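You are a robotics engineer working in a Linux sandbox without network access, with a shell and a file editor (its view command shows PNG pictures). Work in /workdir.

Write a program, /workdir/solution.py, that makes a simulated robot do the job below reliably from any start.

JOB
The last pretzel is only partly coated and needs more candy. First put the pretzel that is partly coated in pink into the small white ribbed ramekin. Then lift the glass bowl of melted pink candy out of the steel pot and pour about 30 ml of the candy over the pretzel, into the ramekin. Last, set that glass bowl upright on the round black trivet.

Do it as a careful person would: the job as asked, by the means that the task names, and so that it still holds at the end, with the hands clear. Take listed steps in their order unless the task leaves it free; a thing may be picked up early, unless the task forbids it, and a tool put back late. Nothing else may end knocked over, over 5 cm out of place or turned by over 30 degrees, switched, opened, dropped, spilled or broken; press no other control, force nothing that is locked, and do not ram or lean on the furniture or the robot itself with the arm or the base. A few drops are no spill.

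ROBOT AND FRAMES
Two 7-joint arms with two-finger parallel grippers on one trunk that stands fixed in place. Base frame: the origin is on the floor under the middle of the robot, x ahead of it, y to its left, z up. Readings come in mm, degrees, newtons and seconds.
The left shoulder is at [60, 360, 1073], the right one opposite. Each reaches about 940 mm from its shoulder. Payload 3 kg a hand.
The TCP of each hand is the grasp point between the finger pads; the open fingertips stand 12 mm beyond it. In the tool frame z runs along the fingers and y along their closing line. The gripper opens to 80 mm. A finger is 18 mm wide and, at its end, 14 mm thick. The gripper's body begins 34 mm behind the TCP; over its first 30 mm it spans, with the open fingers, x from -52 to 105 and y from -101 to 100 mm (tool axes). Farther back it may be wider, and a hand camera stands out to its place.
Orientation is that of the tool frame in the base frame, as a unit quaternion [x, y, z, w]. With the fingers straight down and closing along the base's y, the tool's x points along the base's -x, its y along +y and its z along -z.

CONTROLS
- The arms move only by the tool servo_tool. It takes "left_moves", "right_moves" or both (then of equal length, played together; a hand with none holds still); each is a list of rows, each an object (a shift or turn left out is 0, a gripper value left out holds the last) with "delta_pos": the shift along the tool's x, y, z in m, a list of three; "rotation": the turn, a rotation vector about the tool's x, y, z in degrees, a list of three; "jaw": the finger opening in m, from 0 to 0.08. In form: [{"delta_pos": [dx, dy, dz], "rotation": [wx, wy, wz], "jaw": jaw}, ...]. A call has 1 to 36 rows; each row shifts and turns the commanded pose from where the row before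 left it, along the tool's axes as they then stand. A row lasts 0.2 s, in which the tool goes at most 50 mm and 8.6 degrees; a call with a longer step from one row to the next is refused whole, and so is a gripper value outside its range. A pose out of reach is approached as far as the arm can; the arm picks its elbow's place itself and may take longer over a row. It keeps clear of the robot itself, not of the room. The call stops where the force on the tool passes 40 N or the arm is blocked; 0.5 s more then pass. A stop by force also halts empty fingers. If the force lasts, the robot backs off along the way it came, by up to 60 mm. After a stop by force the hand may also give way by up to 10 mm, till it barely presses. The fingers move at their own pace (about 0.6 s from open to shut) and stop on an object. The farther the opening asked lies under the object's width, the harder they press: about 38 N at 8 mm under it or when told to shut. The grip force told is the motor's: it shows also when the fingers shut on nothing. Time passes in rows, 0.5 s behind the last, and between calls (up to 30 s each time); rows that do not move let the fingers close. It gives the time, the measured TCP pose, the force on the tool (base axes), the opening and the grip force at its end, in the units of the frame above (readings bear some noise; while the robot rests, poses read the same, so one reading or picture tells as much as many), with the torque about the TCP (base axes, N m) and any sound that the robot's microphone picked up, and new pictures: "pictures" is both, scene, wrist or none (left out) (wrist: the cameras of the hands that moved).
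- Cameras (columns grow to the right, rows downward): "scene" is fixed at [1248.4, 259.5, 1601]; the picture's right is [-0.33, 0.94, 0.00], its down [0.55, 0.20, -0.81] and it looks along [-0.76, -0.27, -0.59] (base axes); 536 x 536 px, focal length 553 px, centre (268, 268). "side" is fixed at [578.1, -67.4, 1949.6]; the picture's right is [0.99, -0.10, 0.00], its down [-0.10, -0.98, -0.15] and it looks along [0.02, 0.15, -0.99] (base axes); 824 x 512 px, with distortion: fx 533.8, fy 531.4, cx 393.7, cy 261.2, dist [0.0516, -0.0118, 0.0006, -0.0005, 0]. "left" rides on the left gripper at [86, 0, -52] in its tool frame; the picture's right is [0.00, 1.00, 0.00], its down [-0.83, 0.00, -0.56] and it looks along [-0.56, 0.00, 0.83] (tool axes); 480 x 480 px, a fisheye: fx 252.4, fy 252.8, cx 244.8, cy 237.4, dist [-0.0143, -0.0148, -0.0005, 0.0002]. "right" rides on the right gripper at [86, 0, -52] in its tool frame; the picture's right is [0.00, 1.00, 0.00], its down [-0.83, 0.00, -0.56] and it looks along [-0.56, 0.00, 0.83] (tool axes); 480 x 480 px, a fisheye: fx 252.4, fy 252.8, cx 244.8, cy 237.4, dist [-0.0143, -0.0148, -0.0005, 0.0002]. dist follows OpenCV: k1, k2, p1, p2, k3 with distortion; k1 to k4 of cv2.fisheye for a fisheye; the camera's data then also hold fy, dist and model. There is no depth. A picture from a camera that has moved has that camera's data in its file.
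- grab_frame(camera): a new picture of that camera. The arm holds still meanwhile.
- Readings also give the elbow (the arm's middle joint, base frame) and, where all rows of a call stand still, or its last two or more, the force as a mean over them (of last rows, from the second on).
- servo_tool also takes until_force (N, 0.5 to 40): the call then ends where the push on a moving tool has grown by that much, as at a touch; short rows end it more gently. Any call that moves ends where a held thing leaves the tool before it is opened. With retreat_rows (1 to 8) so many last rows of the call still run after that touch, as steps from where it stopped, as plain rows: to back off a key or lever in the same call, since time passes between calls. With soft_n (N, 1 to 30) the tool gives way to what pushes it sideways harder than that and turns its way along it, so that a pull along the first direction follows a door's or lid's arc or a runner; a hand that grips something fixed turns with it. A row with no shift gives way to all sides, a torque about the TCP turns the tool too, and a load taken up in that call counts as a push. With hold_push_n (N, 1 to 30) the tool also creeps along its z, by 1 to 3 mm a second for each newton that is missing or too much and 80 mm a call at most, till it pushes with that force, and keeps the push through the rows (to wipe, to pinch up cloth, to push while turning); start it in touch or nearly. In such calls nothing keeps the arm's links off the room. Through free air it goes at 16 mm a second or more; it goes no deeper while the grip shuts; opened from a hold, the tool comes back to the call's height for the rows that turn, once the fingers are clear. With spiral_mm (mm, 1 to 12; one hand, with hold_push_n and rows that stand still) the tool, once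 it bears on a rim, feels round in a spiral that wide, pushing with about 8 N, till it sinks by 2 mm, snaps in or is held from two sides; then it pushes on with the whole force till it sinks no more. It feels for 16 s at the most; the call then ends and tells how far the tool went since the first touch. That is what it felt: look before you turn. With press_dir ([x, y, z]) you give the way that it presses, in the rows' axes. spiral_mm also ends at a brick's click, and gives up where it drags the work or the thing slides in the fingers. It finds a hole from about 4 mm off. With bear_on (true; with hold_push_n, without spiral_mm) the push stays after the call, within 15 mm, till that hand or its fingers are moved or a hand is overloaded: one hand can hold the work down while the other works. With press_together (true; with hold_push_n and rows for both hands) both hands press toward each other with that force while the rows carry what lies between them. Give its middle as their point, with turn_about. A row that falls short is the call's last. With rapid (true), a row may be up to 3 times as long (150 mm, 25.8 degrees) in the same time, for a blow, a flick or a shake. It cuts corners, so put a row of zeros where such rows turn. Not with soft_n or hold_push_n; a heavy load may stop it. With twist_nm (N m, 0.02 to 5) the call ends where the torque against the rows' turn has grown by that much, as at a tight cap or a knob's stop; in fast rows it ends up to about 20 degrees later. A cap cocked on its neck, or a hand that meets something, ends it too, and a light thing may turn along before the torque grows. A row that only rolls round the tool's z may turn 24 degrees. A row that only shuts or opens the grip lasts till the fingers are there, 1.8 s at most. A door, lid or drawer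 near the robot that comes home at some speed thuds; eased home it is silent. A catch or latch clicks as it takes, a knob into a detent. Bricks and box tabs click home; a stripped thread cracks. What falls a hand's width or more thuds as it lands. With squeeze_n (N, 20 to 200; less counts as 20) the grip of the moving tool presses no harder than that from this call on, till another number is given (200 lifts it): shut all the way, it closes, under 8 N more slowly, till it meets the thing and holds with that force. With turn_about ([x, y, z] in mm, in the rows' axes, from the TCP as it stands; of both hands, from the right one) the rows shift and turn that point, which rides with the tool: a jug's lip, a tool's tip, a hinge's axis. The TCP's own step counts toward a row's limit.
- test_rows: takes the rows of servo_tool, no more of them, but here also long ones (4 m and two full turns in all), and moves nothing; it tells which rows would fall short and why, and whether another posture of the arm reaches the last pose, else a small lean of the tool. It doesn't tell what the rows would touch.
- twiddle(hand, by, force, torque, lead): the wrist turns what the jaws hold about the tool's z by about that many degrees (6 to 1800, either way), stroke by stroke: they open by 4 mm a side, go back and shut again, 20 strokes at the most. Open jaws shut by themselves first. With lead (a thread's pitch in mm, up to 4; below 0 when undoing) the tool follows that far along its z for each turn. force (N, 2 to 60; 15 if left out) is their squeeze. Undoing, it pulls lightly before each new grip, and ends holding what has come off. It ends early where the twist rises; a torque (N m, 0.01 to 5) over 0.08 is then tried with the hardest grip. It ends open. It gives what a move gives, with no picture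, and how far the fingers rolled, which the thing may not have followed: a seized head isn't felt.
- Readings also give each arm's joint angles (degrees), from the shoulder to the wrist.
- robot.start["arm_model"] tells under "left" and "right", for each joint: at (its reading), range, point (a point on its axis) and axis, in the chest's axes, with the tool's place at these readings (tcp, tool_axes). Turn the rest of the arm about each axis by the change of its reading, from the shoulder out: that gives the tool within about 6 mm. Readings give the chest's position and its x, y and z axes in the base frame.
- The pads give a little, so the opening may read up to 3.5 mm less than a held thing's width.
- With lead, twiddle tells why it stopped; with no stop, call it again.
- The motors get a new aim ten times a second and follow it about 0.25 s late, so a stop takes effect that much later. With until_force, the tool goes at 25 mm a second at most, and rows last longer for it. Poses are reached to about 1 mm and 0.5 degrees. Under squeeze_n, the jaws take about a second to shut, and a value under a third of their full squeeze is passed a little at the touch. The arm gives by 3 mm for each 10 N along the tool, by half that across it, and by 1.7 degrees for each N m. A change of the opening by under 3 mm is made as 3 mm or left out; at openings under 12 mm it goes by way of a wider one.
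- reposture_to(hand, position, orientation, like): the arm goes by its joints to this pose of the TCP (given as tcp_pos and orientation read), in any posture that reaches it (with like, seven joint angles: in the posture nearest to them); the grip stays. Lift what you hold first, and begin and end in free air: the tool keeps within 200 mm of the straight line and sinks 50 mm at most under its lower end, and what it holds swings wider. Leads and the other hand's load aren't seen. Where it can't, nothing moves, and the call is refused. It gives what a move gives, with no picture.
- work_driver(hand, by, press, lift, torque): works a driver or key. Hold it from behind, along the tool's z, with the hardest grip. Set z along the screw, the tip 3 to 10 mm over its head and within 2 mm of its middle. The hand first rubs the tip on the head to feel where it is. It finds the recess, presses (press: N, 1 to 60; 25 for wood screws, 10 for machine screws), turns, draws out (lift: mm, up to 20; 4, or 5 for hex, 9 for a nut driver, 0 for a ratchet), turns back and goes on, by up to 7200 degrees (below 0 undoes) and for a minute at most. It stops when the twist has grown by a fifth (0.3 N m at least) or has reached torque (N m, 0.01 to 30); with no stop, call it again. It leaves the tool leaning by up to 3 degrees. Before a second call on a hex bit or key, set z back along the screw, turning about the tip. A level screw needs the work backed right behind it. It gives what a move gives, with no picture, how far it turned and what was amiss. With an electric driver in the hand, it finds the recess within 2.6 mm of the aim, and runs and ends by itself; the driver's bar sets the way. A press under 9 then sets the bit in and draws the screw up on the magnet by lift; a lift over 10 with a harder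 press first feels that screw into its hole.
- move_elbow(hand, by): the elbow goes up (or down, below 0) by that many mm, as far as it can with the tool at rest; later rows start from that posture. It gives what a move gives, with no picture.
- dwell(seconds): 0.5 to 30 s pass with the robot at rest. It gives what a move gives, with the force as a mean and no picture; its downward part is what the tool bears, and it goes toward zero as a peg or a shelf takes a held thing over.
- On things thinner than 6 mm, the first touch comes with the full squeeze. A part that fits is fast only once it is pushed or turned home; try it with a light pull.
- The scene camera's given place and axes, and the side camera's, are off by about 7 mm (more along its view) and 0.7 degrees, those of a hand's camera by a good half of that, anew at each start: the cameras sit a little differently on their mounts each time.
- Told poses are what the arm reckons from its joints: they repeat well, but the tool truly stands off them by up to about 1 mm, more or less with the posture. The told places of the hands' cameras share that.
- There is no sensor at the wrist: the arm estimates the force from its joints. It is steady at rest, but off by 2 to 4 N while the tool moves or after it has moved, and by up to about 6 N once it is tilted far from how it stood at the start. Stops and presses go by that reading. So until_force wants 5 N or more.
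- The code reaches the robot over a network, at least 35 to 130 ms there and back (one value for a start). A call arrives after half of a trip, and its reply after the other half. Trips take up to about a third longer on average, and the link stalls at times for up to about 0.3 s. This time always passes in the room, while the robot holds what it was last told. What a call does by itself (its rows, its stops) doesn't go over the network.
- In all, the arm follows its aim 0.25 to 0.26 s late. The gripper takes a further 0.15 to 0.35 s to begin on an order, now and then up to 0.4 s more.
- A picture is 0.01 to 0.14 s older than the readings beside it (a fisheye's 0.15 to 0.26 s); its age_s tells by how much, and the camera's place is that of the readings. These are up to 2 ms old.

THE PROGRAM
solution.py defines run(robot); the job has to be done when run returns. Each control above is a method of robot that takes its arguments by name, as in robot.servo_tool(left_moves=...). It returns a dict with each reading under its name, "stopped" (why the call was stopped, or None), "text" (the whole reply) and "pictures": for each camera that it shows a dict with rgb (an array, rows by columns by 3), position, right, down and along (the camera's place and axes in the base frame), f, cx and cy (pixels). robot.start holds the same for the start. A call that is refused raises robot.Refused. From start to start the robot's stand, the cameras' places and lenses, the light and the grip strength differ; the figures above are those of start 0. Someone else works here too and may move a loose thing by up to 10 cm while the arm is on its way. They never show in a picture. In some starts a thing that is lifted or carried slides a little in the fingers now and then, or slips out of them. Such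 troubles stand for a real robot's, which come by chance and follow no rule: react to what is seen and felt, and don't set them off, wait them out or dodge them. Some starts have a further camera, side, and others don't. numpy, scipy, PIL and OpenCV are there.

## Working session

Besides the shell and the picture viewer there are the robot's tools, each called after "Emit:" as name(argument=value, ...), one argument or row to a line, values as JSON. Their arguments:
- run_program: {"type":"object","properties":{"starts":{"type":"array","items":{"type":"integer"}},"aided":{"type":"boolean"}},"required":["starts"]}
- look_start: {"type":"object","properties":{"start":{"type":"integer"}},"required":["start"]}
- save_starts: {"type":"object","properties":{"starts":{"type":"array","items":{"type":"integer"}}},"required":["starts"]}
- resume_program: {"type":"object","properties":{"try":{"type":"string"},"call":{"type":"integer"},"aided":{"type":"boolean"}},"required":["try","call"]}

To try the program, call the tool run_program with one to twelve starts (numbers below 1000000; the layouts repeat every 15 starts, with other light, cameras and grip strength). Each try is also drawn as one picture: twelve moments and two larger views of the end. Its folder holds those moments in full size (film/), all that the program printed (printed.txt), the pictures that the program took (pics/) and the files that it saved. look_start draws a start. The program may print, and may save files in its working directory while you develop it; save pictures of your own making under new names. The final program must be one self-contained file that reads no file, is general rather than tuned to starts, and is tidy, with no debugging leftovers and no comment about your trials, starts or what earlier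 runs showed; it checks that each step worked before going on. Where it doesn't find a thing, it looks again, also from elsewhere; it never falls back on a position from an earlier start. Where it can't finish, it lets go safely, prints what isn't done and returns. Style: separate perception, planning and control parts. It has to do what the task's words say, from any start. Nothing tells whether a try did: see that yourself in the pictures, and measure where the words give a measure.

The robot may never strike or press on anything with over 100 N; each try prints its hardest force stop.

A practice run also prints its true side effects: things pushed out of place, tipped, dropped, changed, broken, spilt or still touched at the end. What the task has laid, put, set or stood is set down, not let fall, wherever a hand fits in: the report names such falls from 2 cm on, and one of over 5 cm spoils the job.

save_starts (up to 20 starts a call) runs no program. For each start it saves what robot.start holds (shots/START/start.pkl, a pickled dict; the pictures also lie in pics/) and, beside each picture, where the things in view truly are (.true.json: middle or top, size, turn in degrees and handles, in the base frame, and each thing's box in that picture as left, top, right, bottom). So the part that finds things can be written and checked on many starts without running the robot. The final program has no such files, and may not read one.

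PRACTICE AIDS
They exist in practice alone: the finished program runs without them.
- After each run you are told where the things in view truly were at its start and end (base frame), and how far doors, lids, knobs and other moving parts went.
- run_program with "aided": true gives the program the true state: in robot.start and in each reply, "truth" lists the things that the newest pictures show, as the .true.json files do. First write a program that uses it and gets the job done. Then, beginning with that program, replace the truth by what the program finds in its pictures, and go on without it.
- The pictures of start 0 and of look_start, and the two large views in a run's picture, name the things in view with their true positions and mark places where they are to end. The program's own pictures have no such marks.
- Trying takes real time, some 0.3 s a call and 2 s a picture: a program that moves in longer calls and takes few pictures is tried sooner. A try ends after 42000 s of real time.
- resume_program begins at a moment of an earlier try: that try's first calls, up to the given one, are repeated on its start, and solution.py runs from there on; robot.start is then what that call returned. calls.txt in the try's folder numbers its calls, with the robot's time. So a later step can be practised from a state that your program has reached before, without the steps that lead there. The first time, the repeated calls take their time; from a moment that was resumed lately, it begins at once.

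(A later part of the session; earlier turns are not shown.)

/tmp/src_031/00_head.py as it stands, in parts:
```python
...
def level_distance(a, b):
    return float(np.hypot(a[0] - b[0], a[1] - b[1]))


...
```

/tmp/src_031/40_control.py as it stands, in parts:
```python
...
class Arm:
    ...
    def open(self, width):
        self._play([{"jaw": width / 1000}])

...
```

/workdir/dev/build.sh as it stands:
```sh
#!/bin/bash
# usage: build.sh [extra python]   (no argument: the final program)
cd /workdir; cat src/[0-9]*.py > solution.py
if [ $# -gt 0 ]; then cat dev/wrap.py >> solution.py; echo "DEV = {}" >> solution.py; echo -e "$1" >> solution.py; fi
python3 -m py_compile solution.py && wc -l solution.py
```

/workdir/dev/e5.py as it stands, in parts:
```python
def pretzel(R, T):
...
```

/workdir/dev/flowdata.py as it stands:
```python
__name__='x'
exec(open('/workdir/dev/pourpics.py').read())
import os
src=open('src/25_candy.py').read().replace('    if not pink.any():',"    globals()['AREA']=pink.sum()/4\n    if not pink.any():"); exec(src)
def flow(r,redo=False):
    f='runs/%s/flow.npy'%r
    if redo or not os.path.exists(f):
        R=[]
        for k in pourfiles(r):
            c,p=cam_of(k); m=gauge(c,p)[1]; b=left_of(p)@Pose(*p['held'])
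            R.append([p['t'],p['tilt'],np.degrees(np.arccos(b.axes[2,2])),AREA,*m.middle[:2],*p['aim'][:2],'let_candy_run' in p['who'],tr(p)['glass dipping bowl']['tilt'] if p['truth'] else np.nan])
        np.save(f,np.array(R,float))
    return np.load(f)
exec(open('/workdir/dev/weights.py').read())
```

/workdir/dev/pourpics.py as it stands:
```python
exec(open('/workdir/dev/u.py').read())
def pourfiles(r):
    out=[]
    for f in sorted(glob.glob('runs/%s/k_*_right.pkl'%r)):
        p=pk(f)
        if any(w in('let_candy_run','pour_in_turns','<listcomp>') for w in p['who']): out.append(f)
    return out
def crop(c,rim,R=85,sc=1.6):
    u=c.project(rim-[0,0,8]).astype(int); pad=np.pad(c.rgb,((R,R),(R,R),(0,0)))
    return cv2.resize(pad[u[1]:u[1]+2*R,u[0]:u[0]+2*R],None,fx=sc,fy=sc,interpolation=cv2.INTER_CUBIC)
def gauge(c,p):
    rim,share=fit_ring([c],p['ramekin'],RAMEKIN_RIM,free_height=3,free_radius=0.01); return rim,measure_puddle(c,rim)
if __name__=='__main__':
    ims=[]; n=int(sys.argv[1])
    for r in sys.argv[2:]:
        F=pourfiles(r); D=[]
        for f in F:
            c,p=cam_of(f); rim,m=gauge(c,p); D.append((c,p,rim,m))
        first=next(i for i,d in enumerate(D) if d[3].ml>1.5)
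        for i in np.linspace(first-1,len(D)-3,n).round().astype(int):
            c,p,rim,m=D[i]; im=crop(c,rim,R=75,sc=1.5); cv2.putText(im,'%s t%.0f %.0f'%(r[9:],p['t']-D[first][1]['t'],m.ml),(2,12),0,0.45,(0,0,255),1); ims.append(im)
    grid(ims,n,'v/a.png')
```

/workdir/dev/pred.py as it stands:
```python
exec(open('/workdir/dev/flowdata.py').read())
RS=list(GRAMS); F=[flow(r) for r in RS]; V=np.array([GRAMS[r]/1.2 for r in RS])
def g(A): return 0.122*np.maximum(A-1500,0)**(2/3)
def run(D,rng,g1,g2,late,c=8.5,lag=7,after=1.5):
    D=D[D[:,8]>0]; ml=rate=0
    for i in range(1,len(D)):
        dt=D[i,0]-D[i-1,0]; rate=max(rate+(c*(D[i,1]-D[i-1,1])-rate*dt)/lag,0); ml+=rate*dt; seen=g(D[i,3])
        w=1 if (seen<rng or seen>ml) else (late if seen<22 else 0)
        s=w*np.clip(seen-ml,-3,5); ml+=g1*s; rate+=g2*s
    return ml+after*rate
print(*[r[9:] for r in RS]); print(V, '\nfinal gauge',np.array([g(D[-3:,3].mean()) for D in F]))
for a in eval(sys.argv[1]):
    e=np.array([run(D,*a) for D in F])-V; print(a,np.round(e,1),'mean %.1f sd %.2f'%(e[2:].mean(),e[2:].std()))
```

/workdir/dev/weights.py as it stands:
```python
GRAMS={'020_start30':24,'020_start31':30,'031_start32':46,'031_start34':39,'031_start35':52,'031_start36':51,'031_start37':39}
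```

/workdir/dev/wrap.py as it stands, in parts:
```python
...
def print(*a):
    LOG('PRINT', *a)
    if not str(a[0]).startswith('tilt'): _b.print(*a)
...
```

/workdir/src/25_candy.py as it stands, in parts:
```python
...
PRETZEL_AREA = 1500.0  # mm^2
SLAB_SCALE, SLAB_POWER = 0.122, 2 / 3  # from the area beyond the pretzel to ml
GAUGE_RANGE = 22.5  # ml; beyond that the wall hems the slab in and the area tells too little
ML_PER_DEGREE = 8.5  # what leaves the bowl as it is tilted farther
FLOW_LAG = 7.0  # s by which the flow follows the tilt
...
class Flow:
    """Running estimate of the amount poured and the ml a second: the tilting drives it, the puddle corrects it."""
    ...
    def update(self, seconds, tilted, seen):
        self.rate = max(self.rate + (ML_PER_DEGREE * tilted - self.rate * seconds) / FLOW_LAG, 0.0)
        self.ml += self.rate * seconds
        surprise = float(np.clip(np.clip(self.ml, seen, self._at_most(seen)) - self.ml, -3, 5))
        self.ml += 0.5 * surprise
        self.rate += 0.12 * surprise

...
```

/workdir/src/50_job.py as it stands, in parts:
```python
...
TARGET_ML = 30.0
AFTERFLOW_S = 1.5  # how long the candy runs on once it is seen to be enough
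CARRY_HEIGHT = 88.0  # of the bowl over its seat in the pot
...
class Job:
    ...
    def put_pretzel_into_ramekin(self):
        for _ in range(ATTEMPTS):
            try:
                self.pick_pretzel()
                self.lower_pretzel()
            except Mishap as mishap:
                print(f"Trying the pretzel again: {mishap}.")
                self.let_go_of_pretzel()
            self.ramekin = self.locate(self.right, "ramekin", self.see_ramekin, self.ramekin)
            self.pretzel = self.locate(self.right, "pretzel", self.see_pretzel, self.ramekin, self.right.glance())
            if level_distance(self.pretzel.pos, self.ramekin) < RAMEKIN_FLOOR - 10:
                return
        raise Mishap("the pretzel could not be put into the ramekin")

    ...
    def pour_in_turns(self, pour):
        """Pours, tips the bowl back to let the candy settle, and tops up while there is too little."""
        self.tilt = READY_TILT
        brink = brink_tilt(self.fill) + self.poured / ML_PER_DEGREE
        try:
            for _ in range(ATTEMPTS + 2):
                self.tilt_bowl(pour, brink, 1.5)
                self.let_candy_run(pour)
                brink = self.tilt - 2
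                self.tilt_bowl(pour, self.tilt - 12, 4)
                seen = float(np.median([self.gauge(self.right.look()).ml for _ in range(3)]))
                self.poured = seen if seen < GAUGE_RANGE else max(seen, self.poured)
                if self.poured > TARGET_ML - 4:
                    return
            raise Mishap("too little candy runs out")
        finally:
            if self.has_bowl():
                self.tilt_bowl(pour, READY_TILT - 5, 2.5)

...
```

Emit:
resume_program(
  try="032_start38",
  call=24,
  aided=true,
)

```text
start 38: the program did not end by itself; ended at 52043 s after 44512 calls; force stops 0; side effects: none; picture: runs/035_start38/film.png
truly, at the start (base frame, mm): pink dipped pretzel middle [610.0, -209.0, 937.0], turned -90.0 degrees; ramekin middle [700.0, -60.0, 938.0], turned -90.0 degrees; glass dipping bowl middle [640.0, 277.0, 1038.0], turned -90.0 degrees; trivet middle [610.0, -210.0, 924.0], turned -90.0 degrees; steamer insert middle [649.0, 280.0, 1025.0], turned -79.0 degrees; steel pot middle [648.0, 280.0, 988.0], turned -80.0 degrees; small glass bowl middle [618.0, 105.0, 934.0], turned -90.0 degrees; ribbed spoon middle [631.0, 20.0, 923.0], turned -6.0 degrees; parchment sheet middle [691.0, 26.0, 917.0], its own corners [[539.0, 300.0, 915.0], [546.0, -271.0, 926.0], [840.0, -191.0, 948.0], [844.0, 300.0, 915.0]], 99% lying open; parchment box lid middle [833.0, -237.0, 956.0], turned to -0.0 degrees (shut 0.0, open 150.0); kitchen towel middle [689.0, 395.0, 917.0], its own corners [[523.0, 566.0, 917.0], [569.0, 198.0, 917.0], [853.0, 224.0, 917.0], [815.0, 588.0, 917.0]], 100% lying open; parchment paper box middle [833.0, -237.0, 935.0], turned -143.0 degrees; dial middle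 [870.0, -430.0, 963.0], turned to 0.0 degrees (shut 0.0, open 355.0); kitchen scale middle [635.0, -565.0, 924.0], turned -90.0 degrees; kitchen timer middle [870.0, -430.0, 932.0], turned -105.0 degrees; plain pretzel middle [924.0, 357.0, 945.0], turned -155.0 degrees
truly, at the end (base frame, mm): pink dipped pretzel middle [610.0, -209.0, 937.0], turned -90.0 degrees; ramekin middle [700.0, -60.0, 938.0], turned -90.0 degrees; glass dipping bowl middle [640.0, 277.0, 1038.0], turned -90.0 degrees; trivet middle [610.0, -210.0, 924.0], turned -90.0 degrees; steamer insert middle [649.0, 280.0, 1025.0], turned -79.0 degrees; ribbed spoon middle [631.0, 21.0, 923.0], turned -6.0 degrees; parchment box lid middle [833.0, -237.0, 956.0], turned to -0.0 degrees (shut 0.0, open 150.0); parchment paper box middle [833.0, -237.0, 935.0], turned -143.0 degrees; parchment sheet middle [691.0, 26.0, 918.0], its own corners [[539.0, 300.0, 915.0], [546.0, -271.0, 926.0], [838.0, -189.0, 952.0], [844.0, 300.0, 915.0]], 99% lying open; steel pot middle [648.0, 280.0, 988.0], turned -80.0 degrees; small glass bowl middle [618.0, 105.0, 934.0], turned -90.0 degrees; kitchen towel middle [689.0, 395.0, 917.0], its own corners [[523.0, 566.0, 917.0], [569.0, 198.0, 917.0], [853.0, 224.0, 917.0], [815.0, 588.0, 917.0]], 100% lying open; kitchen timer middle [870.0, -430.0, 932.0], turned -105.0 degrees; dial middle [870.0, -430.0, 963.0], turned to 0.0 degrees (shut 0.0, open 355.0); kitchen scale middle [635.0, -565.0, 924.0], turned -90.0 degrees; spoon rest middle [920.0, 0.0, 929.0], turned 0.0 degrees
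truly, parts that move: parchment box lid turns from 0 (shut) to 150 (open) degrees: -0 at the start, -0 to -0 on the way, -0 at the end; dial turns from 0 (shut) to 355 (open) degrees: 0 at the start, 0 to 0 on the way, 0 at the end
```

Emit:
resume_program(
  try="032_start39",
  call=24,
  aided=true,
)

```text
start 39: the program did not end by itself; ended at 24888 s after 20723 calls; force stops 0; side effects: none; picture: runs/036_start39/film.png
truly, at the start (base frame, mm): pink dipped pretzel middle [660.0, -209.0, 937.0], turned -90.0 degrees; ramekin middle [750.0, -60.0, 938.0], turned -90.0 degrees; glass dipping bowl middle [690.0, 277.0, 1038.0], turned -90.0 degrees; trivet middle [660.0, -210.0, 924.0], turned -90.0 degrees; steamer insert middle [699.0, 280.0, 1025.0], turned -79.0 degrees; steel pot middle [698.0, 280.0, 988.0], turned -80.0 degrees; small glass bowl middle [668.0, 105.0, 934.0], turned -90.0 degrees; kitchen towel middle [739.0, 395.0, 917.0], its own corners [[573.0, 566.0, 917.0], [619.0, 198.0, 917.0], [903.0, 224.0, 917.0], [865.0, 588.0, 917.0]], 100% lying open; ribbed spoon middle [681.0, 20.0, 923.0], turned -6.0 degrees; parchment sheet middle [741.0, 26.0, 918.0], its own corners [[589.0, 300.0, 915.0], [596.0, -271.0, 926.0], [889.0, -189.0, 951.0], [894.0, 300.0, 915.0]], 99% lying open
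truly, at the end (base frame, mm): pink dipped pretzel middle [660.0, -209.0, 937.0], turned -90.0 degrees; ramekin middle [750.0, -60.0, 938.0], turned -90.0 degrees; glass dipping bowl middle [690.0, 277.0, 1038.0], turned -90.0 degrees; trivet middle [660.0, -210.0, 924.0], turned -90.0 degrees; steamer insert middle [699.0, 280.0, 1025.0], turned -79.0 degrees; ribbed spoon middle [681.0, 21.0, 923.0], turned -6.0 degrees; parchment box lid middle [883.0, -237.0, 956.0], turned to -0.0 degrees (shut 0.0, open 150.0); parchment paper box middle [883.0, -237.0, 935.0], turned -143.0 degrees; parchment sheet middle [741.0, 26.0, 918.0], its own corners [[589.0, 300.0, 915.0], [596.0, -271.0, 926.0], [888.0, -189.0, 952.0], [894.0, 300.0, 915.0]], 99% lying open; steel pot middle [698.0, 280.0, 988.0], turned -80.0 degrees; small glass bowl middle [667.0, 103.0, 934.0], turned -91.0 degrees; fourth island drawer middle [783.0, -422.0, 778.0], slid to 0.0 (shut 0.0, open 420.0); third island drawer middle [783.0, 69.0, 778.0], slid to 0.0 (shut 0.0, open 420.0); kitchen timer middle [920.0, -430.0, 932.0], turned -105.0 degrees; kitchen towel middle [739.0, 395.0, 917.0], its own corners [[573.0, 566.0, 917.0], [619.0, 198.0, 917.0], [903.0, 224.0, 917.0], [865.0, 588.0, 917.0]], 100% lying open; dial middle [920.0, -430.0, 963.0], turned to 0.0 degrees (shut 0.0, open 355.0)
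truly, parts that move: parchment box lid turns from 0 (shut) to 150 (open) degrees: -0 at the start, -0 to -0 on the way, -0 at the end; dial turns from 0 (shut) to 355 (open) degrees: 0 at the start, 0 to 0 on the way, 0 at the end; fourth island drawer slides from 0 (shut) to 420 (open) mm: 0 at the start, 0 to 0 on the way, 0 at the end; third island drawer slides from 0 (shut) to 420 (open) mm: 0 at the start, 0 to 0 on the way, 0 at the end
```

```bash
cd /workdir; cat runs/035_start38/printed.txt runs/036_start39/printed.txt | cut -c1-600; cat > solution.py <<'E'
def run(robot):
    def j(w,**k):
        r=robot.servo_tool(right_moves=[{"jaw":w/1000}],**k); a=r['right_finger_gap'],r['right_gripper_force']
        r=robot.dwell(seconds=0.6); return (*a,r['right_finger_gap'],r['right_gripper_force'])
    for sq,ws in ((200,(36,35,34,34,33.6,33.6,33,33)),(20,(35,34,34,33.6,33.6,33,33)),(200,(34,33,32,32,31)),(20,(34,33,32,32,31))):
        out=[]
        for w in ws:
            out.append('%g>%.1f/%.1f,%.1f/%.1f'%(w,*j(w,squeeze_n=sq)))
            robot.servo_tool(right_moves=[{"jaw":0.039}])
        print(sq,*out,flush=True)
E
```

```text
(no output)
```

Emit:
resume_program(
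  try="032_start39",
  call=24,
  aided=true,
)

```text
start 39: the program ran to its end; ended at 153 s after 75 calls; force stops 0; side effects: dipped broken; picture: runs/037_start39/film.png
truly, at the start (base frame, mm): pink dipped pretzel middle [660.0, -209.0, 937.0], turned -90.0 degrees; ramekin middle [750.0, -60.0, 938.0], turned -90.0 degrees; glass dipping bowl middle [690.0, 277.0, 1038.0], turned -90.0 degrees; trivet middle [660.0, -210.0, 924.0], turned -90.0 degrees; steamer insert middle [699.0, 280.0, 1025.0], turned -79.0 degrees; steel pot middle [698.0, 280.0, 988.0], turned -80.0 degrees; small glass bowl middle [668.0, 105.0, 934.0], turned -90.0 degrees; kitchen towel middle [739.0, 395.0, 917.0], its own corners [[573.0, 566.0, 917.0], [619.0, 198.0, 917.0], [903.0, 224.0, 917.0], [865.0, 588.0, 917.0]], 100% lying open; ribbed spoon middle [681.0, 20.0, 923.0], turned -6.0 degrees; parchment sheet middle [741.0, 26.0, 918.0], its own corners [[589.0, 300.0, 915.0], [596.0, -271.0, 926.0], [889.0, -189.0, 951.0], [894.0, 300.0, 915.0]], 99% lying open
truly, at the end (base frame, mm): pink dipped pretzel middle [659.0, -209.0, 937.0], turned -89.0 degrees; ramekin middle [750.0, -60.0, 938.0], turned -90.0 degrees; glass dipping bowl middle [690.0, 277.0, 1038.0], turned -90.0 degrees; trivet middle [660.0, -210.0, 924.0], turned -90.0 degrees; steamer insert middle [699.0, 280.0, 1025.0], turned -79.0 degrees; ribbed spoon middle [681.0, 20.0, 923.0], turned -6.0 degrees; parchment box lid middle [883.0, -237.0, 956.0], turned to -0.0 degrees (shut 0.0, open 150.0); parchment paper box middle [883.0, -237.0, 935.0], turned -143.0 degrees; parchment sheet middle [741.0, 26.0, 918.0], its own corners [[589.0, 300.0, 915.0], [596.0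, -271.0, 926.0], [888.0, -188.0, 952.0], [894.0, 300.0, 915.0]], 99% lying open; steel pot middle [698.0, 280.0, 988.0], turned -80.0 degrees; small glass bowl middle [668.0, 105.0, 934.0], turned -90.0 degrees; fourth island drawer middle [783.0, -422.0, 778.0], slid to 0.0 (shut 0.0, open 420.0); third island drawer middle [783.0, 69.0, 778.0], slid to 0.0 (shut 0.0, open 420.0); kitchen timer middle [920.0, -430.0, 932.0], turned -105.0 degrees; dial middle [920.0, -430.0, 963.0], turned to 0.0 degrees (shut 0.0, open 355.0); kitchen towel middle [739.0, 395.0, 917.0], its own corners [[573.0, 566.0, 917.0], [619.0, 198.0, 917.0], [903.0, 224.0, 917.0], [865.0, 588.0, 917.0]], 100% lying open
truly, parts that move: parchment box lid turns from 0 (shut) to 150 (open) degrees: -0 at the start, -0 to -0 on the way, -0 at the end; dial turns from 0 (shut) to 355 (open) degrees: 0 at the start, 0 to 0 on the way, 0 at the end; fourth island drawer slides from 0 (shut) to 420 (open) mm: 0 at the start, 0 to 0 on the way, 0 at the end; third island drawer slides from 0 (shut) to 420 (open) mm: 0 at the start, 0 to 0 on the way, 0 at the end
200 36>35.9/0.0,35.9/0.1 35>35.1/0.1,35.1/0.0 34>34.0/0.0,34.0/0.0 34>34.0/0.1,34.0/0.0 33.6>33.3/0.4,33.3/0.3 33.6>33.3/0.8,33.3/0.3 33>31.8/4.7,31.8/4.6 33>33.3/0.1,33.3/0.5
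20 35>35.1/0.1,35.1/0.0 34>34.4/0.1,34.4/0.0 34>34.4/0.0,34.4/0.1 33.6>33.3/0.6,33.3/0.6 33.6>33.7/0.4,33.7/0.1 33>32.9/1.6,32.9/0.8 33>33.3/0.8,33.3/0.9
200 34>34.0/0.0,34.0/0.1 33>30.0/20.8,33.3/0.0 32>31.4/4.6,31.4/5.2 32>31.4/5.1,31.4/5.2 31>28.9/23.7,28.9/23.2
20 34>33.7/0.0,33.7/0.0 33>32.6/0.0,32.6/0.1 32>31.8/0.9,31.8/0.5 32>31.8/0.2,31.8/0.1 31>30.7/2.3,30.7/2.6
```

```bash
cd /workdir && ls runs/032_start39 | grep -v "^k_"; echo "
GRAMS.update({'032_start38':32,'032_start39':27,'032_start40':27,'032_start41':30,'032_start42':28,'032_start43':33,'032_start44':28,'032_start45':28})" >> dev/weights.py; nproc; cat > dev/fd.py <<'E'
exec(open('/workdir/dev/flowdata.py').read())
flow(sys.argv[1])
E
time (for s in 38 39 40 41 42 43 44 45; do timeout 200 python3 dev/fd.py 032_start$s & done; wait); timeout 100 python3 dev/pred.py "[(19,.5,.12,0)]"; for s in 38 39 40 41 42 43 44 45; do echo -n "$s: "; grep POUR runs/032_start$s/log.txt | awk '$7>0{if(!t0){t0=$3; printf "t0 %s tilt %s | ",$3,$5}; printf "%.0f ",$7; l=$0; t=$3; ti=$5} END{printf "| dt %.0f tilt %s\n",t-t0,ti}'; done
```

```text
calls.txt
film
film.png
log.txt
pics
printed.txt
scale.png
solution.py
2
30 31 32 34 35 36 37 38 39 40 41 42 43 44 45
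[20.   25.   38.33 32.5  43.33 42.5  32.5  26.67 22.5  22.5  25.   23.33 27.5  23.33 23.33] 
final gauge [21.47 25.59 25.32 25.37 26.15 26.61 25.81 26.   25.41 24.12 25.5  25.11 25.36 25.02 26.07]
(19, 0.5, 0.12, 0) [-0.4 -2.3 -1.   0.3 -4.2  1.4  2.9  2.6  6.3  7.7  5.5  7.1  2.9  6.2  6.5] mean 3.4 sd 3.45
38: t0 155.5 tilt 46.28 | 0 1 3 4 5 8 10 12 13 15 17 18 20 22 23 24 25 | dt 16 tilt 48.90
39: t0 206.2 tilt 47.87 | 1 4 5 7 9 11 14 16 17 18 20 21 22 23 24 | dt 14 tilt 50.25
40: t0 230.0 tilt 57.29 | 1 4 6 8 10 12 15 16 18 20 20 21 22 23 24 | dt 12 tilt 59.34
41: t0 137.8 tilt 40.56 | 1 1 1 1 0 1 0 0 0 0 0 0 0 0 0 0 0 0 0 2 3 4 5 6 8 10 12 13 16 17 19 21 21 23 23 24 25 | dt 54 tilt 49.50
42: t0 179.0 tilt 47.02 | 4 5 10 13 14 15 17 19 19 21 22 23 23 24 | dt 16 tilt 49.58
43: t0 137.3 tilt 40.66 | 0 0 0 1 0 0 0 0 0 0 1 0 0 0 0 0 0 0 0 1 2 3 4 5 6 8 9 10 11 13 15 16 17 19 19 21 23 22 23 24 25 | dt 64 tilt 51.37
44: t0 169.4 tilt 47.03 | 4 3 8 10 13 15 17 18 20 21 23 24 25 | dt 13 tilt 49.20
45: t0 189.7 tilt 47.70 | 1 1 3 7 9 11 11 12 16 18 22 24 24 25 | dt 12 tilt 49.73
real	0m25.364s
user	0m36.903s
sys	0m4.845s
```

```bash
cd /workdir && cat > dev/cross.py <<'E'
exec(open('/workdir/dev/flowdata.py').read())
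RS=list(GRAMS)[2:]; F=[flow(r) for r in RS]; V=np.array([GRAMS[r]/1.2 for r in RS])
def g(A): return 0.122*np.maximum(A-1500,0)**(2/3)
np.set_printoptions(precision=1,linewidth=200,suppress=True)
print(*[r[9:] for r in RS]); print('V',V)
for lev in (3,6,10,14,18,20,22,23.5):
    dt=[];da=[];mx=[]
    for D in F:
        D=D[D[:,8]>0]; s=np.maximum.accumulate(g(D[:,3]))+1e-6*np.arange(len(D))
        dt.append(D[-1,0]-np.interp(lev,s,D[:,0])); da.append(D[-1,1]-np.interp(lev,s,D[:,1])); mx.append(np.interp(lev,s,D[:,5]))
    dt=np.array(dt); p=np.polyfit(dt,V,1); e=V-np.polyval(p,dt)
    print(lev,'dt',dt,'fit %.2f %.1f'%tuple(p),'sd %.2f'%e.std(),e)
    if lev==18: print('   middle y',np.array(mx))
E
timeout 100 python3 dev/cross.py
```

```text
32 34 35 36 37 38 39 40 41 42 43 44 45
V [38.3 32.5 43.3 42.5 32.5 26.7 22.5 22.5 25.  23.3 27.5 23.3 23.3]
3 dt [21.7 20.6 27.3 26.5 19.  13.5 13.3 11.5 15.  16.1 17.4 13.1 10.6] fit 1.35 6.0 sd 2.05 [ 2.9 -1.3  0.3  0.6  0.8  2.4 -1.4  0.9 -1.4 -4.4 -2.1 -0.4  3. ]
6 dt [20.6 17.  25.2 23.9 16.3 11.3 11.3 10.5 12.6 10.4 14.8 10.4  9.8] fit 1.41 8.4 sd 1.15 [ 0.8  0.1 -0.6  0.4  1.   2.3 -1.8 -0.7 -1.2  0.2 -1.8  0.3  1.1]
10 dt [17.6 14.1 21.  21.6 14.2  9.6  9.2  8.9 10.6  9.6 11.9  8.8  8.1] fit 1.61 9.0 sd 1.10 [ 0.9  0.7  0.5 -1.4  0.6  2.2 -1.4 -0.9 -1.1 -1.1 -0.6  0.2  1.2]
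14 dt [14.4 11.5 17.2 18.8 11.5  7.4  7.7  7.3  8.3  8.   9.5  7.4  5.4] fit 1.80 10.9 sd 1.72 [ 1.6  0.9  1.5 -2.1  0.9  2.5 -2.3 -1.5 -0.9 -2.  -0.5 -0.9  2.8]
18 dt [11.2  8.4 12.7 16.3  9.7  5.3  5.   5.4  6.3  5.6  6.9  5.1  4. ] fit 2.00 13.8 sd 2.14 [ 2.2  2.   4.1 -3.9 -0.7  2.2 -1.4 -2.1 -1.4 -1.6 -0.1 -0.6  1.4]
   middle y [-5.2 -3.7 -5.9 -3.7 -2.   3.1 -1.2  0.9  1.9  0.5 -0.9 -0.2 -0.2]
20 dt [10.3  7.4 11.9 14.7  7.9  4.2  3.7  3.9  5.1  3.9  5.1  3.7  3.4] fit 2.02 16.2 sd 1.67 [ 1.4  1.4  3.  -3.5  0.2  1.8 -1.1 -1.6 -1.5 -0.8  0.9 -0.3  0.2]
22 dt [ 8.8  5.8  9.9 13.2  5.7  2.6  2.4  1.5  3.3  2.3  4.   2.6  2.8] fit 2.06 19.2 sd 1.89 [ 1.   1.3  3.7 -3.9  1.6  2.  -1.6  0.3 -1.  -0.7  0.1 -1.3 -1.5]
23.5 dt [ 7.1  4.7  7.3 11.3  4.5  1.6  0.8  0.2  1.4  0.5  1.4  1.8  2. ] fit 2.15 22.1 sd 2.38 [ 1.   0.2  5.5 -3.9  0.8  1.  -1.3  0.  -0.1  0.1  2.5 -2.6 -3.2]
```

```bash
cd /workdir && cat > dev/pred2.py <<'E'
exec(open('/workdir/dev/flowdata.py').read())
import itertools
RS=list(GRAMS); F=[flow(r) for r in RS]; V=np.array([GRAMS[r]/1.2 for r in RS])
np.set_printoptions(precision=1,linewidth=200,suppress=True)
def g(A): return 0.112*np.maximum(A-1500,0)**(2/3)
def run(D,c,knee,lo,g1,g2,lag,hi=1.0):
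    D=D[D[:,8]>0]; ml=rate=0
    for i in range(1,len(D)):
        dt=D[i,0]-D[i-1,0]; rate=max(rate+(c*(D[i,1]-D[i-1,1])-rate*dt)/lag,0); ml+=rate*dt; seen=g(D[i,3])
        d=max(seen-knee,0); s=np.clip(np.clip(ml,seen-lo*d,np.inf if seen>19 else seen+hi*d)-ml,-3,5); ml+=g1*s; rate+=g2*s
    return ml,rate
out=[]
for a in itertools.product((8.5,9,9.5,10),(7,9,11),(0,.3,1),(.3,.5),(.03,.06,.12),(4,7)):
    R=np.array([run(D,*a) for D in F]); e=R[:,0]-V; out.append((e[2:].std(),a,e))
out.sort(key=lambda x:x[0])
for sd,a,e in out[:10]+[o for o in out if o[1][0]==9.5 and o[1][1]==9 and o[1][3]==.5 and o[1][5]==7 and o[1][4]>.05]: print(a,e,'mean %.1f sd %.2f'%(e[2:].mean(),sd))
E
timeout 200 python3 dev/pred2.py
```

```text
(10, 9, 0.3, 0.3, 0.03, 7) [62.  33.2 -1.  -1.1 -0.8  0.7 -1.8 -3.3  0.6 -0.1 -0.1 -0.7 -0.  -1.1 -2.2] mean -0.8 sd 1.10
(9.5, 9, 1, 0.5, 0.06, 7) [ 6.9 -2.8 -1.7 -2.4 -2.2 -0.4 -2.5 -3.6 -0.1 -0.5 -0.4 -2.2 -0.1 -2.2 -2.9] mean -1.6 sd 1.14
(9, 9, 1, 0.5, 0.03, 7) [20.2  4.6 -3.  -2.9 -3.2 -1.7 -3.2 -4.2 -0.6 -1.2 -0.9 -2.9 -0.6 -2.7 -3.5] mean -2.4 sd 1.14
(9, 9, 1, 0.3, 0.03, 7) [47.7 23.  -3.8 -3.4 -3.7 -2.6 -4.  -5.1 -1.4 -2.4 -1.7 -4.1 -1.5 -3.7 -4.5] mean -3.2 sd 1.15
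(9.5, 9, 1, 0.3, 0.03, 7) [54.8 28.1 -2.3 -2.3 -2.4 -1.  -3.2 -4.3 -0.7 -1.8 -1.1 -3.3 -0.9 -2.9 -4. ] mean -2.3 sd 1.15
(9, 9, 1, 0.5, 0.06, 4) [23.2  6.7 -2.2 -2.2 -2.5 -0.8 -2.5 -3.5  0.1 -0.5 -0.3 -2.3 -0.  -2.  -2.9] mean -1.7 sd 1.15
(9.5, 9, 1, 0.5, 0.12, 4) [ 8.6 -1.7 -0.7 -1.3 -1.2  1.  -1.5 -2.6  0.9  0.7  0.5 -1.   0.8 -1.1 -2. ] mean -0.6 sd 1.15
(9, 9, 1, 0.5, 0.12, 4) [ 3.6 -5.1 -2.1 -2.5 -2.9 -0.8 -2.6 -3.3  0.1  0.  -0.3 -1.6 -0.2 -1.7 -2.5] mean -1.6 sd 1.16
(9, 9, 1, 0.3, 0.06, 4) [51.6 27.8 -2.5 -2.4 -2.5 -1.3 -2.9 -4.1 -0.5 -1.3 -0.7 -3.2 -0.3 -2.8 -3.5] mean -2.2 sd 1.16
(9.5, 11, 1, 0.3, 0.03, 7) [54.8 28.1 -2.3 -2.3 -3.5 -0.5 -2.6 -3.8 -0.3 -0.8 -0.6 -2.  -1.3 -2.2 -3.6] mean -2.0 sd 1.16
(9.5, 9, 1, 0.5, 0.06, 7) [ 6.9 -2.8 -1.7 -2.4 -2.2 -0.4 -2.5 -3.6 -0.1 -0.5 -0.4 -2.2 -0.1 -2.2 -2.9] mean -1.6 sd 1.14
(9.5, 9, 1, 0.5, 0.12, 7) [ -7.6 -10.5  -1.2  -2.8  -3.   -0.2  -2.4  -3.1   0.2   0.5  -0.2  -0.9  -0.2  -1.5  -2.1] mean -1.3 sd 1.22
(9.5, 9, 0.3, 0.5, 0.06, 7) [ 6.9 -2.8 -1.7 -2.4 -2.2 -0.2 -2.1 -3.2  1.1  0.6 -0.1  0.2 -0.1 -0.4 -2.3] mean -1.0 sd 1.33
(9.5, 9, 0.3, 0.5, 0.12, 7) [-5.5 -7.9 -1.2 -2.8 -3.   0.1 -1.8 -2.6  1.5  1.5  0.2  1.9 -0.2  0.7 -1.4] mean -0.5 sd 1.64
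(9.5, 9, 0, 0.5, 0.06, 7) [ 6.9 -2.8 -1.7 -2.1 -2.2  0.2 -0.7 -1.5  2.7  3.   1.6  2.2  0.1  1.5  1.2] mean 0.3 sd 1.78
(9.5, 9, 0, 0.5, 0.12, 7) [-3.2 -4.4 -1.2 -2.  -2.8  0.6 -0.2 -1.2  3.6  3.7  1.9  3.6  0.1  2.7  1.7] mean 0.8 sd 2.16
```

```bash
cd /workdir && python3 - <<'E'
def sub(f,a,b):
    s=open(f).read(); assert s.count(a)==1,(f,a,s.count(a)); open(f,'w').write(s.replace(a,b))
f='src/25_candy.py'
sub(f,'0.122, 2 / 3','0.112, 2 / 3')
sub(f,'''GAUGE_RANGE = 22.5  # ml; beyond that the wall hems the slab in and the area tells too little
ML_PER_DEGREE = 8.5''','''FREE_SLAB = 9.0  # ml; up to here the slab spreads freely and its area keeps up with the flow
GAUGE_RANGE = 21.5  # ml; beyond that the wall hems the slab in and the area tells too little
ML_PER_DEGREE = 9.5''')
s=open(f).read(); i=s.index('        surprise = float')
s=s[:i]+'''        surprise = float(np.clip(np.clip(self.ml, *self._bounds(seen)) - self.ml, -3, 5))
        self.ml += 0.5 * surprise
        self.rate += 0.1 * surprise

    def _bounds(self, seen):
        """The least and the most that a growing puddle of this size may hold."""
        doubt = max(seen - max(FREE_SLAB, self.settled), 0.0)
        hemmed_in = seen > np.clip(self.settled + 2, GAUGE_RANGE - 4, GAUGE_RANGE)
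        return seen - 0.4 * doubt, np.inf if hemmed_in else seen + doubt


'''
open(f,'w').write(s)
f='src/50_job.py'
sub(f,'AFTERFLOW_S = 1.5','AFTERFLOW_S = 0.8')
sub(f,'TARGET_ML - 4','TARGET_ML - 5')
sub(f,'''            if level_distance(self.pretzel.pos, self.ramekin) < RAMEKIN_FLOOR - 10:
''','''            if level_distance(self.pretzel.pos, self.ramekin) < RAMEKIN_FLOOR - 10:
                self.aim = np.clip(at(self.pretzel.pos - self.ramekin, 0), -5, 5)
''')
E
dev/build.sh; cp solution.py final_v1.py
cat > dev/pred3.py <<'E'
exec(open('/workdir/dev/flowdata.py').read())
RS=list(GRAMS)[2:]; F=[flow(r) for r in RS]; V=np.array([GRAMS[r]/1.2 for r in RS])
np.set_printoptions(precision=1,linewidth=200,suppress=True)
def run(D):
    D=D[D[:,8]>0]; f=Flow(0)
    for i in range(1,len(D)): f.update(D[i,0]-D[i-1,0],D[i,1]-D[i-1,1],SLAB_SCALE*max(D[i,3]-PRETZEL_AREA,0)**SLAB_POWER)
    return f.ml+0.8*f.rate
e=np.array([run(D) for D in F])-V; print(e,e.mean(),e.std())
E
timeout 100 python3 dev/pred3.py
cat > solution.py <<'E'
def run(robot):
    def J(w): return {"jaw":w/1000}
    def go(rows,**k):
        r=robot.servo_tool(right_moves=rows,**k); return r['right_finger_gap'],r['right_gripper_force']
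    e={"delta_pos":[0,0,0.00005]}; f={"delta_pos":[0,0,-0.00005]}
    forms={'A39':lambda w:(go([J(39)]),go([J(w)],squeeze_n=20))[1],
           'B+3':lambda w:(go([J(w+3.2)]),go([J(w)],squeeze_n=20))[1],
           'Cmv':lambda w:(go([J(39)]),go([dict(e,**J(w)),f,e,f,e,f],squeeze_n=20))[1],
           'Drp':lambda w:(go([J(w+6)]),go([dict((e,f)[i%2],**J(w+5-i)) for i in range(6)]+[e,f],squeeze_n=20))[1]}
    for w in (34,33.6,33,32):
        for n,fn in forms.items():
            print(w,n,*['%.1f/%.1f'%fn(w) for _ in range(5)],flush=True)
E
```

```text
1323 solution.py
[-0.2 -1.5 -1.5  1.2 -0.8 -1.8  2.1  2.1  1.1  2.1  1.1  1.1 -0.6] 0.3501659299885861 1.3954953635531182
```

Emit:
resume_program(
  try="032_start43",
  call=24,
  aided=true,
)

```text
start 43: the program ran to its end; ended at 291 s after 160 calls; force stops 0; side effects: dipped is still touched; picture: runs/038_start43/film.png
truly, at the start (base frame, mm): pink dipped pretzel middle [610.0, -209.0, 937.0], turned -90.0 degrees; ramekin middle [700.0, -60.0, 938.0], turned -90.0 degrees; glass dipping bowl middle [640.0, 277.0, 1038.0], turned -90.0 degrees; trivet middle [610.0, -210.0, 924.0], turned -90.0 degrees; steamer insert middle [649.0, 280.0, 1025.0], turned -79.0 degrees; steel pot middle [648.0, 280.0, 988.0], turned -80.0 degrees; kitchen scale middle [635.0, -565.0, 924.0], turned -90.0 degrees; small glass bowl middle [618.0, 105.0, 934.0], turned -90.0 degrees; kitchen scale tare button middle [549.0, -620.0, 934.0], slid to -0.0 (shut 0.0, open 2.0); parchment box lid middle [833.0, -237.0, 956.0], turned to -0.0 degrees (shut 0.0, open 150.0); dial middle [870.0, -430.0, 963.0], turned to 0.0 degrees (shut 0.0, open 355.0); kitchen towel middle [689.0, 395.0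, 917.0], its own corners [[523.0, 566.0, 917.0], [569.0, 198.0, 917.0], [853.0, 224.0, 917.0], [815.0, 588.0, 917.0]], 100% lying open; ribbed spoon middle [631.0, 20.0, 923.0], turned -6.0 degrees; parchment paper box middle [833.0, -237.0, 935.0], turned -143.0 degrees; parchment sheet middle [691.0, 26.0, 917.0], its own corners [[539.0, 300.0, 915.0], [546.0, -271.0, 926.0], [840.0, -192.0, 945.0], [844.0, 300.0, 915.0]], 99% lying open; kitchen timer middle [870.0, -430.0, 932.0], turned -105.0 degrees
truly, at the end (base frame, mm): pink dipped pretzel middle [608.0, -209.0, 937.0], turned -93.0 degrees; ramekin middle [700.0, -60.0, 938.0], turned -90.0 degrees; glass dipping bowl middle [640.0, 277.0, 1038.0], turned -90.0 degrees; trivet middle [610.0, -210.0, 924.0], turned -90.0 degrees; steamer insert middle [649.0, 280.0, 1025.0], turned -79.0 degrees; ribbed spoon middle [631.0, 20.0, 923.0], turned -6.0 degrees; parchment box lid middle [833.0, -237.0, 956.0], turned to -0.0 degrees (shut 0.0, open 150.0); parchment paper box middle [833.0, -237.0, 935.0], turned -143.0 degrees; parchment sheet middle [691.0, 26.0, 918.0], its own corners [[539.0, 300.0, 915.0], [546.0, -271.0, 926.0], [838.0, -188.0, 952.0], [844.0, 300.0, 915.0]], 99% lying open; steel pot middle [648.0, 280.0, 988.0], turned -80.0 degrees; small glass bowl middle [618.0, 105.0, 934.0], turned -90.0 degrees; kitchen towel middle [689.0, 395.0, 917.0], its own corners [[523.0, 566.0, 917.0], [569.0, 198.0, 917.0], [853.0, 224.0, 917.0], [815.0, 588.0, 917.0]], 100% lying open; kitchen timer middle [870.0, -430.0, 932.0], turned -105.0 degrees; dial middle [870.0, -430.0, 963.0], turned to 0.0 degrees (shut 0.0, open 355.0); kitchen scale middle [635.0, -565.0, 924.0], turned -90.0 degrees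; spoon rest middle [920.0, 0.0, 929.0], turned 0.0 degrees
truly, parts that move: kitchen scale tare button slides from 0 (shut) to 2 (open) mm: -0 at the start, -0 to -0 on the way, -0 at the end; parchment box lid turns from 0 (shut) to 150 (open) degrees: -0 at the start, -0 to -0 on the way, -0 at the end; dial turns from 0 (shut) to 355 (open) degrees: 0 at the start, 0 to 0 on the way, 0 at the end; fourth island drawer slides from 0 (shut) to 420 (open) mm: 0 at the start, 0 to 0 on the way, 0 at the end; third island drawer slides from 0 (shut) to 420 (open) mm: 0 at the start, 0 to 0 on the way, 0 at the end
34 A39 33.3/4.9 33.3/5.0 33.3/5.0 33.3/4.0 33.3/4.8
34 B+3 33.4/4.7 33.3/4.0 33.3/4.5 33.3/4.8 33.3/4.3
34 Cmv 33.3/4.7 33.3/4.7 33.3/4.9 33.3/4.5 33.3/4.5
34 Drp 33.3/4.2 33.3/4.5 34.0/1.6 31.7/20.6 34.2/1.3
33.6 A39 34.0/2.8 33.3/4.7 34.0/1.9 31.6/21.7 31.6/22.5
33.6 B+3 33.2/5.4 34.0/2.2 31.6/22.0 33.2/4.8 34.0/1.8
33.6 Cmv 31.6/21.8 31.6/21.9 31.6/22.6 33.2/5.0 34.0/2.4
33.6 Drp 31.6/21.9 33.2/4.8 34.0/2.0 31.6/22.1 33.2/4.9
33 A39 31.5/23.2 33.7/3.0 33.7/2.4 33.7/2.7 33.7/2.8
33 B+3 33.7/2.7 33.7/3.8 33.7/2.8 33.7/2.5 33.7/3.1
33 Cmv 33.7/3.3 33.7/3.3 33.7/2.4 33.7/3.1 33.7/2.8
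33 Drp 33.7/3.0 31.5/23.2 33.5/2.5 33.5/2.8 31.5/22.9
32 A39 33.0/5.3 33.0/5.5 33.0/5.7 33.0/5.5 33.0/5.3
32 B+3 32.9/5.5 33.0/5.4 33.0/4.9 31.7/25.4 32.9/5.8
32 Cmv 32.9/6.1 33.0/5.8 33.0/5.3 32.9/5.9 32.9/6.2
32 Drp 32.9/5.6 32.9/6.0 32.9/5.8 33.1/4.7 33.1/4.8
```

```bash
cd /workdir && cat > solution.py <<'E'
def run(robot):
    def go(w,**k):
        r=robot.servo_tool(right_moves=[{"jaw":w/1000}],**k); return r['right_finger_gap'],r['right_gripper_force']
    g=36
    for rep in range(6):
        out=[]
        for w in (36,35,34,33,32,31):
            o=go(max(g,w)+4)[0]
            g,f=go(o-round(o-w)+0.25,squeeze_n=20); out.append('%.1f-%d>%.1f/%.1f'%(o,round(o-w),g,f))
        print(*out,flush=True)
E
```

```text
(no output)
```

Emit:
resume_program(
  try="032_start43",
  call=24,
  aided=true,
)

```text
start 43: the program ran to its end; ended at 139 s after 72 calls; force stops 0; side effects: dipped is still touched; picture: runs/039_start43/film.png
truly, at the start (base frame, mm): pink dipped pretzel middle [610.0, -209.0, 937.0], turned -90.0 degrees; ramekin middle [700.0, -60.0, 938.0], turned -90.0 degrees; glass dipping bowl middle [640.0, 277.0, 1038.0], turned -90.0 degrees; trivet middle [610.0, -210.0, 924.0], turned -90.0 degrees; steamer insert middle [649.0, 280.0, 1025.0], turned -79.0 degrees; steel pot middle [648.0, 280.0, 988.0], turned -80.0 degrees; kitchen scale middle [635.0, -565.0, 924.0], turned -90.0 degrees; small glass bowl middle [618.0, 105.0, 934.0], turned -90.0 degrees; kitchen scale tare button middle [549.0, -620.0, 934.0], slid to -0.0 (shut 0.0, open 2.0); parchment box lid middle [833.0, -237.0, 956.0], turned to -0.0 degrees (shut 0.0, open 150.0); dial middle [870.0, -430.0, 963.0], turned to 0.0 degrees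 (shut 0.0, open 355.0); kitchen towel middle [689.0, 395.0, 917.0], its own corners [[523.0, 566.0, 917.0], [569.0, 198.0, 917.0], [853.0, 224.0, 917.0], [815.0, 588.0, 917.0]], 100% lying open; ribbed spoon middle [631.0, 20.0, 923.0], turned -6.0 degrees; parchment paper box middle [833.0, -237.0, 935.0], turned -143.0 degrees; parchment sheet middle [691.0, 26.0, 917.0], its own corners [[539.0, 300.0, 915.0], [546.0, -271.0, 926.0], [840.0, -192.0, 945.0], [844.0, 300.0, 915.0]], 99% lying open; kitchen timer middle [870.0, -430.0, 932.0], turned -105.0 degrees
truly, at the end (base frame, mm): pink dipped pretzel middle [609.0, -210.0, 937.0], turned -90.0 degrees; ramekin middle [700.0, -60.0, 938.0], turned -90.0 degrees; glass dipping bowl middle [640.0, 277.0, 1038.0], turned -90.0 degrees; trivet middle [610.0, -210.0, 924.0], turned -90.0 degrees; steamer insert middle [649.0, 280.0, 1025.0], turned -79.0 degrees; ribbed spoon middle [631.0, 20.0, 923.0], turned -6.0 degrees; parchment box lid middle [833.0, -237.0, 956.0], turned to -0.0 degrees (shut 0.0, open 150.0); parchment paper box middle [833.0, -237.0, 935.0], turned -143.0 degrees; parchment sheet middle [691.0, 26.0, 918.0], its own corners [[539.0, 300.0, 915.0], [546.0, -271.0, 926.0], [838.0, -188.0, 952.0], [844.0, 300.0, 915.0]], 99% lying open; steel pot middle [648.0, 280.0, 988.0], turned -80.0 degrees; small glass bowl middle [617.0, 104.0, 934.0], turned -90.0 degrees; kitchen towel middle [689.0, 395.0, 917.0], its own corners [[523.0, 566.0, 917.0], [569.0, 198.0, 917.0], [853.0, 224.0, 917.0], [815.0, 588.0, 917.0]], 100% lying open; kitchen timer middle [870.0, -430.0, 932.0], turned -105.0 degrees; dial middle [870.0, -430.0, 963.0], turned to 0.0 degrees (shut 0.0, open 355.0); kitchen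 scale middle [635.0, -565.0, 924.0], turned -90.0 degrees; spoon rest middle [920.0, 0.0, 929.0], turned 0.0 degrees
truly, parts that move: kitchen scale tare button slides from 0 (shut) to 2 (open) mm: -0 at the start, -0 to -0 on the way, -0 at the end; parchment box lid turns from 0 (shut) to 150 (open) degrees: -0 at the start, -0 to -0 on the way, -0 at the end; dial turns from 0 (shut) to 355 (open) degrees: 0 at the start, 0 to 0 on the way, 0 at the end
40.0-4>36.0/0.0 40.0-5>35.0/0.1 39.0-5>34.4/1.4 38.4-5>34.1/1.3 38.1-6>33.5/4.1 37.5-6>33.3/4.8
40.3-4>36.3/0.1 40.3-5>35.3/0.1 39.3-5>34.5/0.5 38.5-6>33.7/3.0 37.7-6>33.3/4.8 37.3-6>32.9/7.6
39.9-4>35.9/0.1 39.9-5>34.9/0.0 38.9-5>34.3/1.3 38.3-5>34.0/2.2 38.0-6>33.5/4.3 37.5-6>33.3/4.8
40.3-4>36.3/0.1 40.3-5>35.3/0.1 39.3-5>34.5/1.1 38.5-6>33.7/3.6 37.7-6>33.3/4.1 37.3-6>32.9/7.3
39.9-4>35.9/0.1 39.9-5>34.9/0.0 38.9-5>34.3/0.8 38.3-5>34.0/2.1 38.0-6>33.5/4.0 37.5-6>33.2/5.2
40.1-4>36.2/0.0 40.1-5>35.2/0.0 39.2-5>34.5/0.5 38.5-6>33.5/3.7 37.6-6>33.3/4.3 37.3-6>32.9/7.3
```

Emit:
resume_program(
  try="032_start39",
  call=24,
  aided=true,
)

```text
start 39: the program ran to its end; ended at 146 s after 72 calls; force stops 0; side effects: dipped broken; dipped is still touched; picture: runs/040_start39/film.png
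truly, at the start (base frame, mm): pink dipped pretzel middle [660.0, -209.0, 937.0], turned -90.0 degrees; ramekin middle [750.0, -60.0, 938.0], turned -90.0 degrees; glass dipping bowl middle [690.0, 277.0, 1038.0], turned -90.0 degrees; trivet middle [660.0, -210.0, 924.0], turned -90.0 degrees; steamer insert middle [699.0, 280.0, 1025.0], turned -79.0 degrees; steel pot middle [698.0, 280.0, 988.0], turned -80.0 degrees; small glass bowl middle [668.0, 105.0, 934.0], turned -90.0 degrees; kitchen towel middle [739.0, 395.0, 917.0], its own corners [[573.0, 566.0, 917.0], [619.0, 198.0, 917.0], [903.0, 224.0, 917.0], [865.0, 588.0, 917.0]], 100% lying open; ribbed spoon middle [681.0, 20.0, 923.0], turned -6.0 degrees; parchment sheet middle [741.0, 26.0, 918.0], its own corners [[589.0, 300.0, 915.0], [596.0, -271.0, 926.0], [889.0, -189.0, 951.0], [894.0, 300.0, 915.0]], 99% lying open
truly, at the end (base frame, mm): pink dipped pretzel middle [659.0, -209.0, 937.0], turned -89.0 degrees; ramekin middle [750.0, -60.0, 938.0], turned -90.0 degrees; glass dipping bowl middle [690.0, 277.0, 1038.0], turned -90.0 degrees; trivet middle [660.0, -210.0, 924.0], turned -90.0 degrees; steamer insert middle [699.0, 280.0, 1025.0], turned -79.0 degrees; ribbed spoon middle [681.0, 20.0, 923.0], turned -6.0 degrees; parchment box lid middle [883.0, -237.0, 956.0], turned to -0.0 degrees (shut 0.0, open 150.0); parchment paper box middle [883.0, -237.0, 935.0], turned -143.0 degrees; parchment sheet middle [741.0, 26.0, 918.0], its own corners [[589.0, 300.0, 915.0], [596.0, -271.0, 926.0], [888.0, -188.0, 953.0], [894.0, 300.0, 915.0]], 99% lying open; steel pot middle [698.0, 280.0, 988.0], turned -80.0 degrees; small glass bowl middle [668.0, 105.0, 934.0], turned -90.0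 degrees; kitchen timer middle [920.0, -430.0, 932.0], turned -105.0 degrees; dial middle [920.0, -430.0, 963.0], turned to 0.0 degrees (shut 0.0, open 355.0); kitchen towel middle [739.0, 395.0, 917.0], its own corners [[573.0, 566.0, 917.0], [619.0, 198.0, 917.0], [903.0, 224.0, 917.0], [865.0, 588.0, 917.0]], 100% lying open; kitchen scale middle [685.0, -565.0, 924.0], turned -90.0 degrees; spoon rest middle [970.0, 0.0, 929.0], turned 0.0 degrees
truly, parts that move: parchment box lid turns from 0 (shut) to 150 (open) degrees: -0 at the start, -0 to -0 on the way, -0 at the end; dial turns from 0 (shut) to 355 (open) degrees: 0 at the start, 0 to 0 on the way, 0 at the end
40.0-4>35.9/0.1 40.0-5>35.1/0.1 38.9-5>34.4/0.8 38.5-6>33.7/3.5 37.4-5>30.0/21.0 34.8-4>31.8/3.2
39.6-4>35.5/0.1 39.6-5>34.8/0.1 38.9-5>34.8/0.1 38.9-6>32.9/0.3 36.6-5>31.1/4.4 35.1-4>31.8/2.5
40.0-4>35.9/0.0 40.0-5>34.8/0.1 38.9-5>34.0/0.0 37.7-5>32.9/0.1 37.0-5>32.2/1.4 36.3-5>31.8/2.1
40.0-4>35.9/0.1 40.0-5>34.8/0.0 38.9-5>34.0/0.0 37.7-5>32.9/0.0 37.0-5>32.2/1.0 36.3-5>31.8/2.2
40.0-4>35.9/0.0 40.0-5>34.8/0.2 38.9-5>34.0/0.1 37.7-5>32.9/0.0 37.0-5>32.2/1.4 36.3-5>31.8/2.3
40.0-4>35.9/0.0 40.0-5>34.8/0.0 38.9-5>34.0/0.0 37.7-5>32.9/0.0 37.0-5>32.2/1.2 36.3-5>31.8/2.4
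```

```bash
cd /workdir && cat > solution.py <<'E'
def run(robot):
    def go(w,**k):
        r=robot.servo_tool(right_moves=[{"jaw":w/1000}],**k); return r['right_finger_gap'],r['right_gripper_force']
    g=36
    for m in (0.42,0.3,0.15):
        out=[]
        for w in (33,32,31,30)*7:
            o1=go(max(g,w)+4)[0]; o=robot.servo_tool(right_moves=[{}])['right_finger_gap']
            g,f=go(o-round(o-w)+m,squeeze_n=20); out.append('%s%.1f>%.1f/%.0f'%('' if o==o1 else '(%+.1f)'%(o-o1),o-round(o-w),g,f))
        print(m,*out,flush=True)
E
```

```text
(no output)
```

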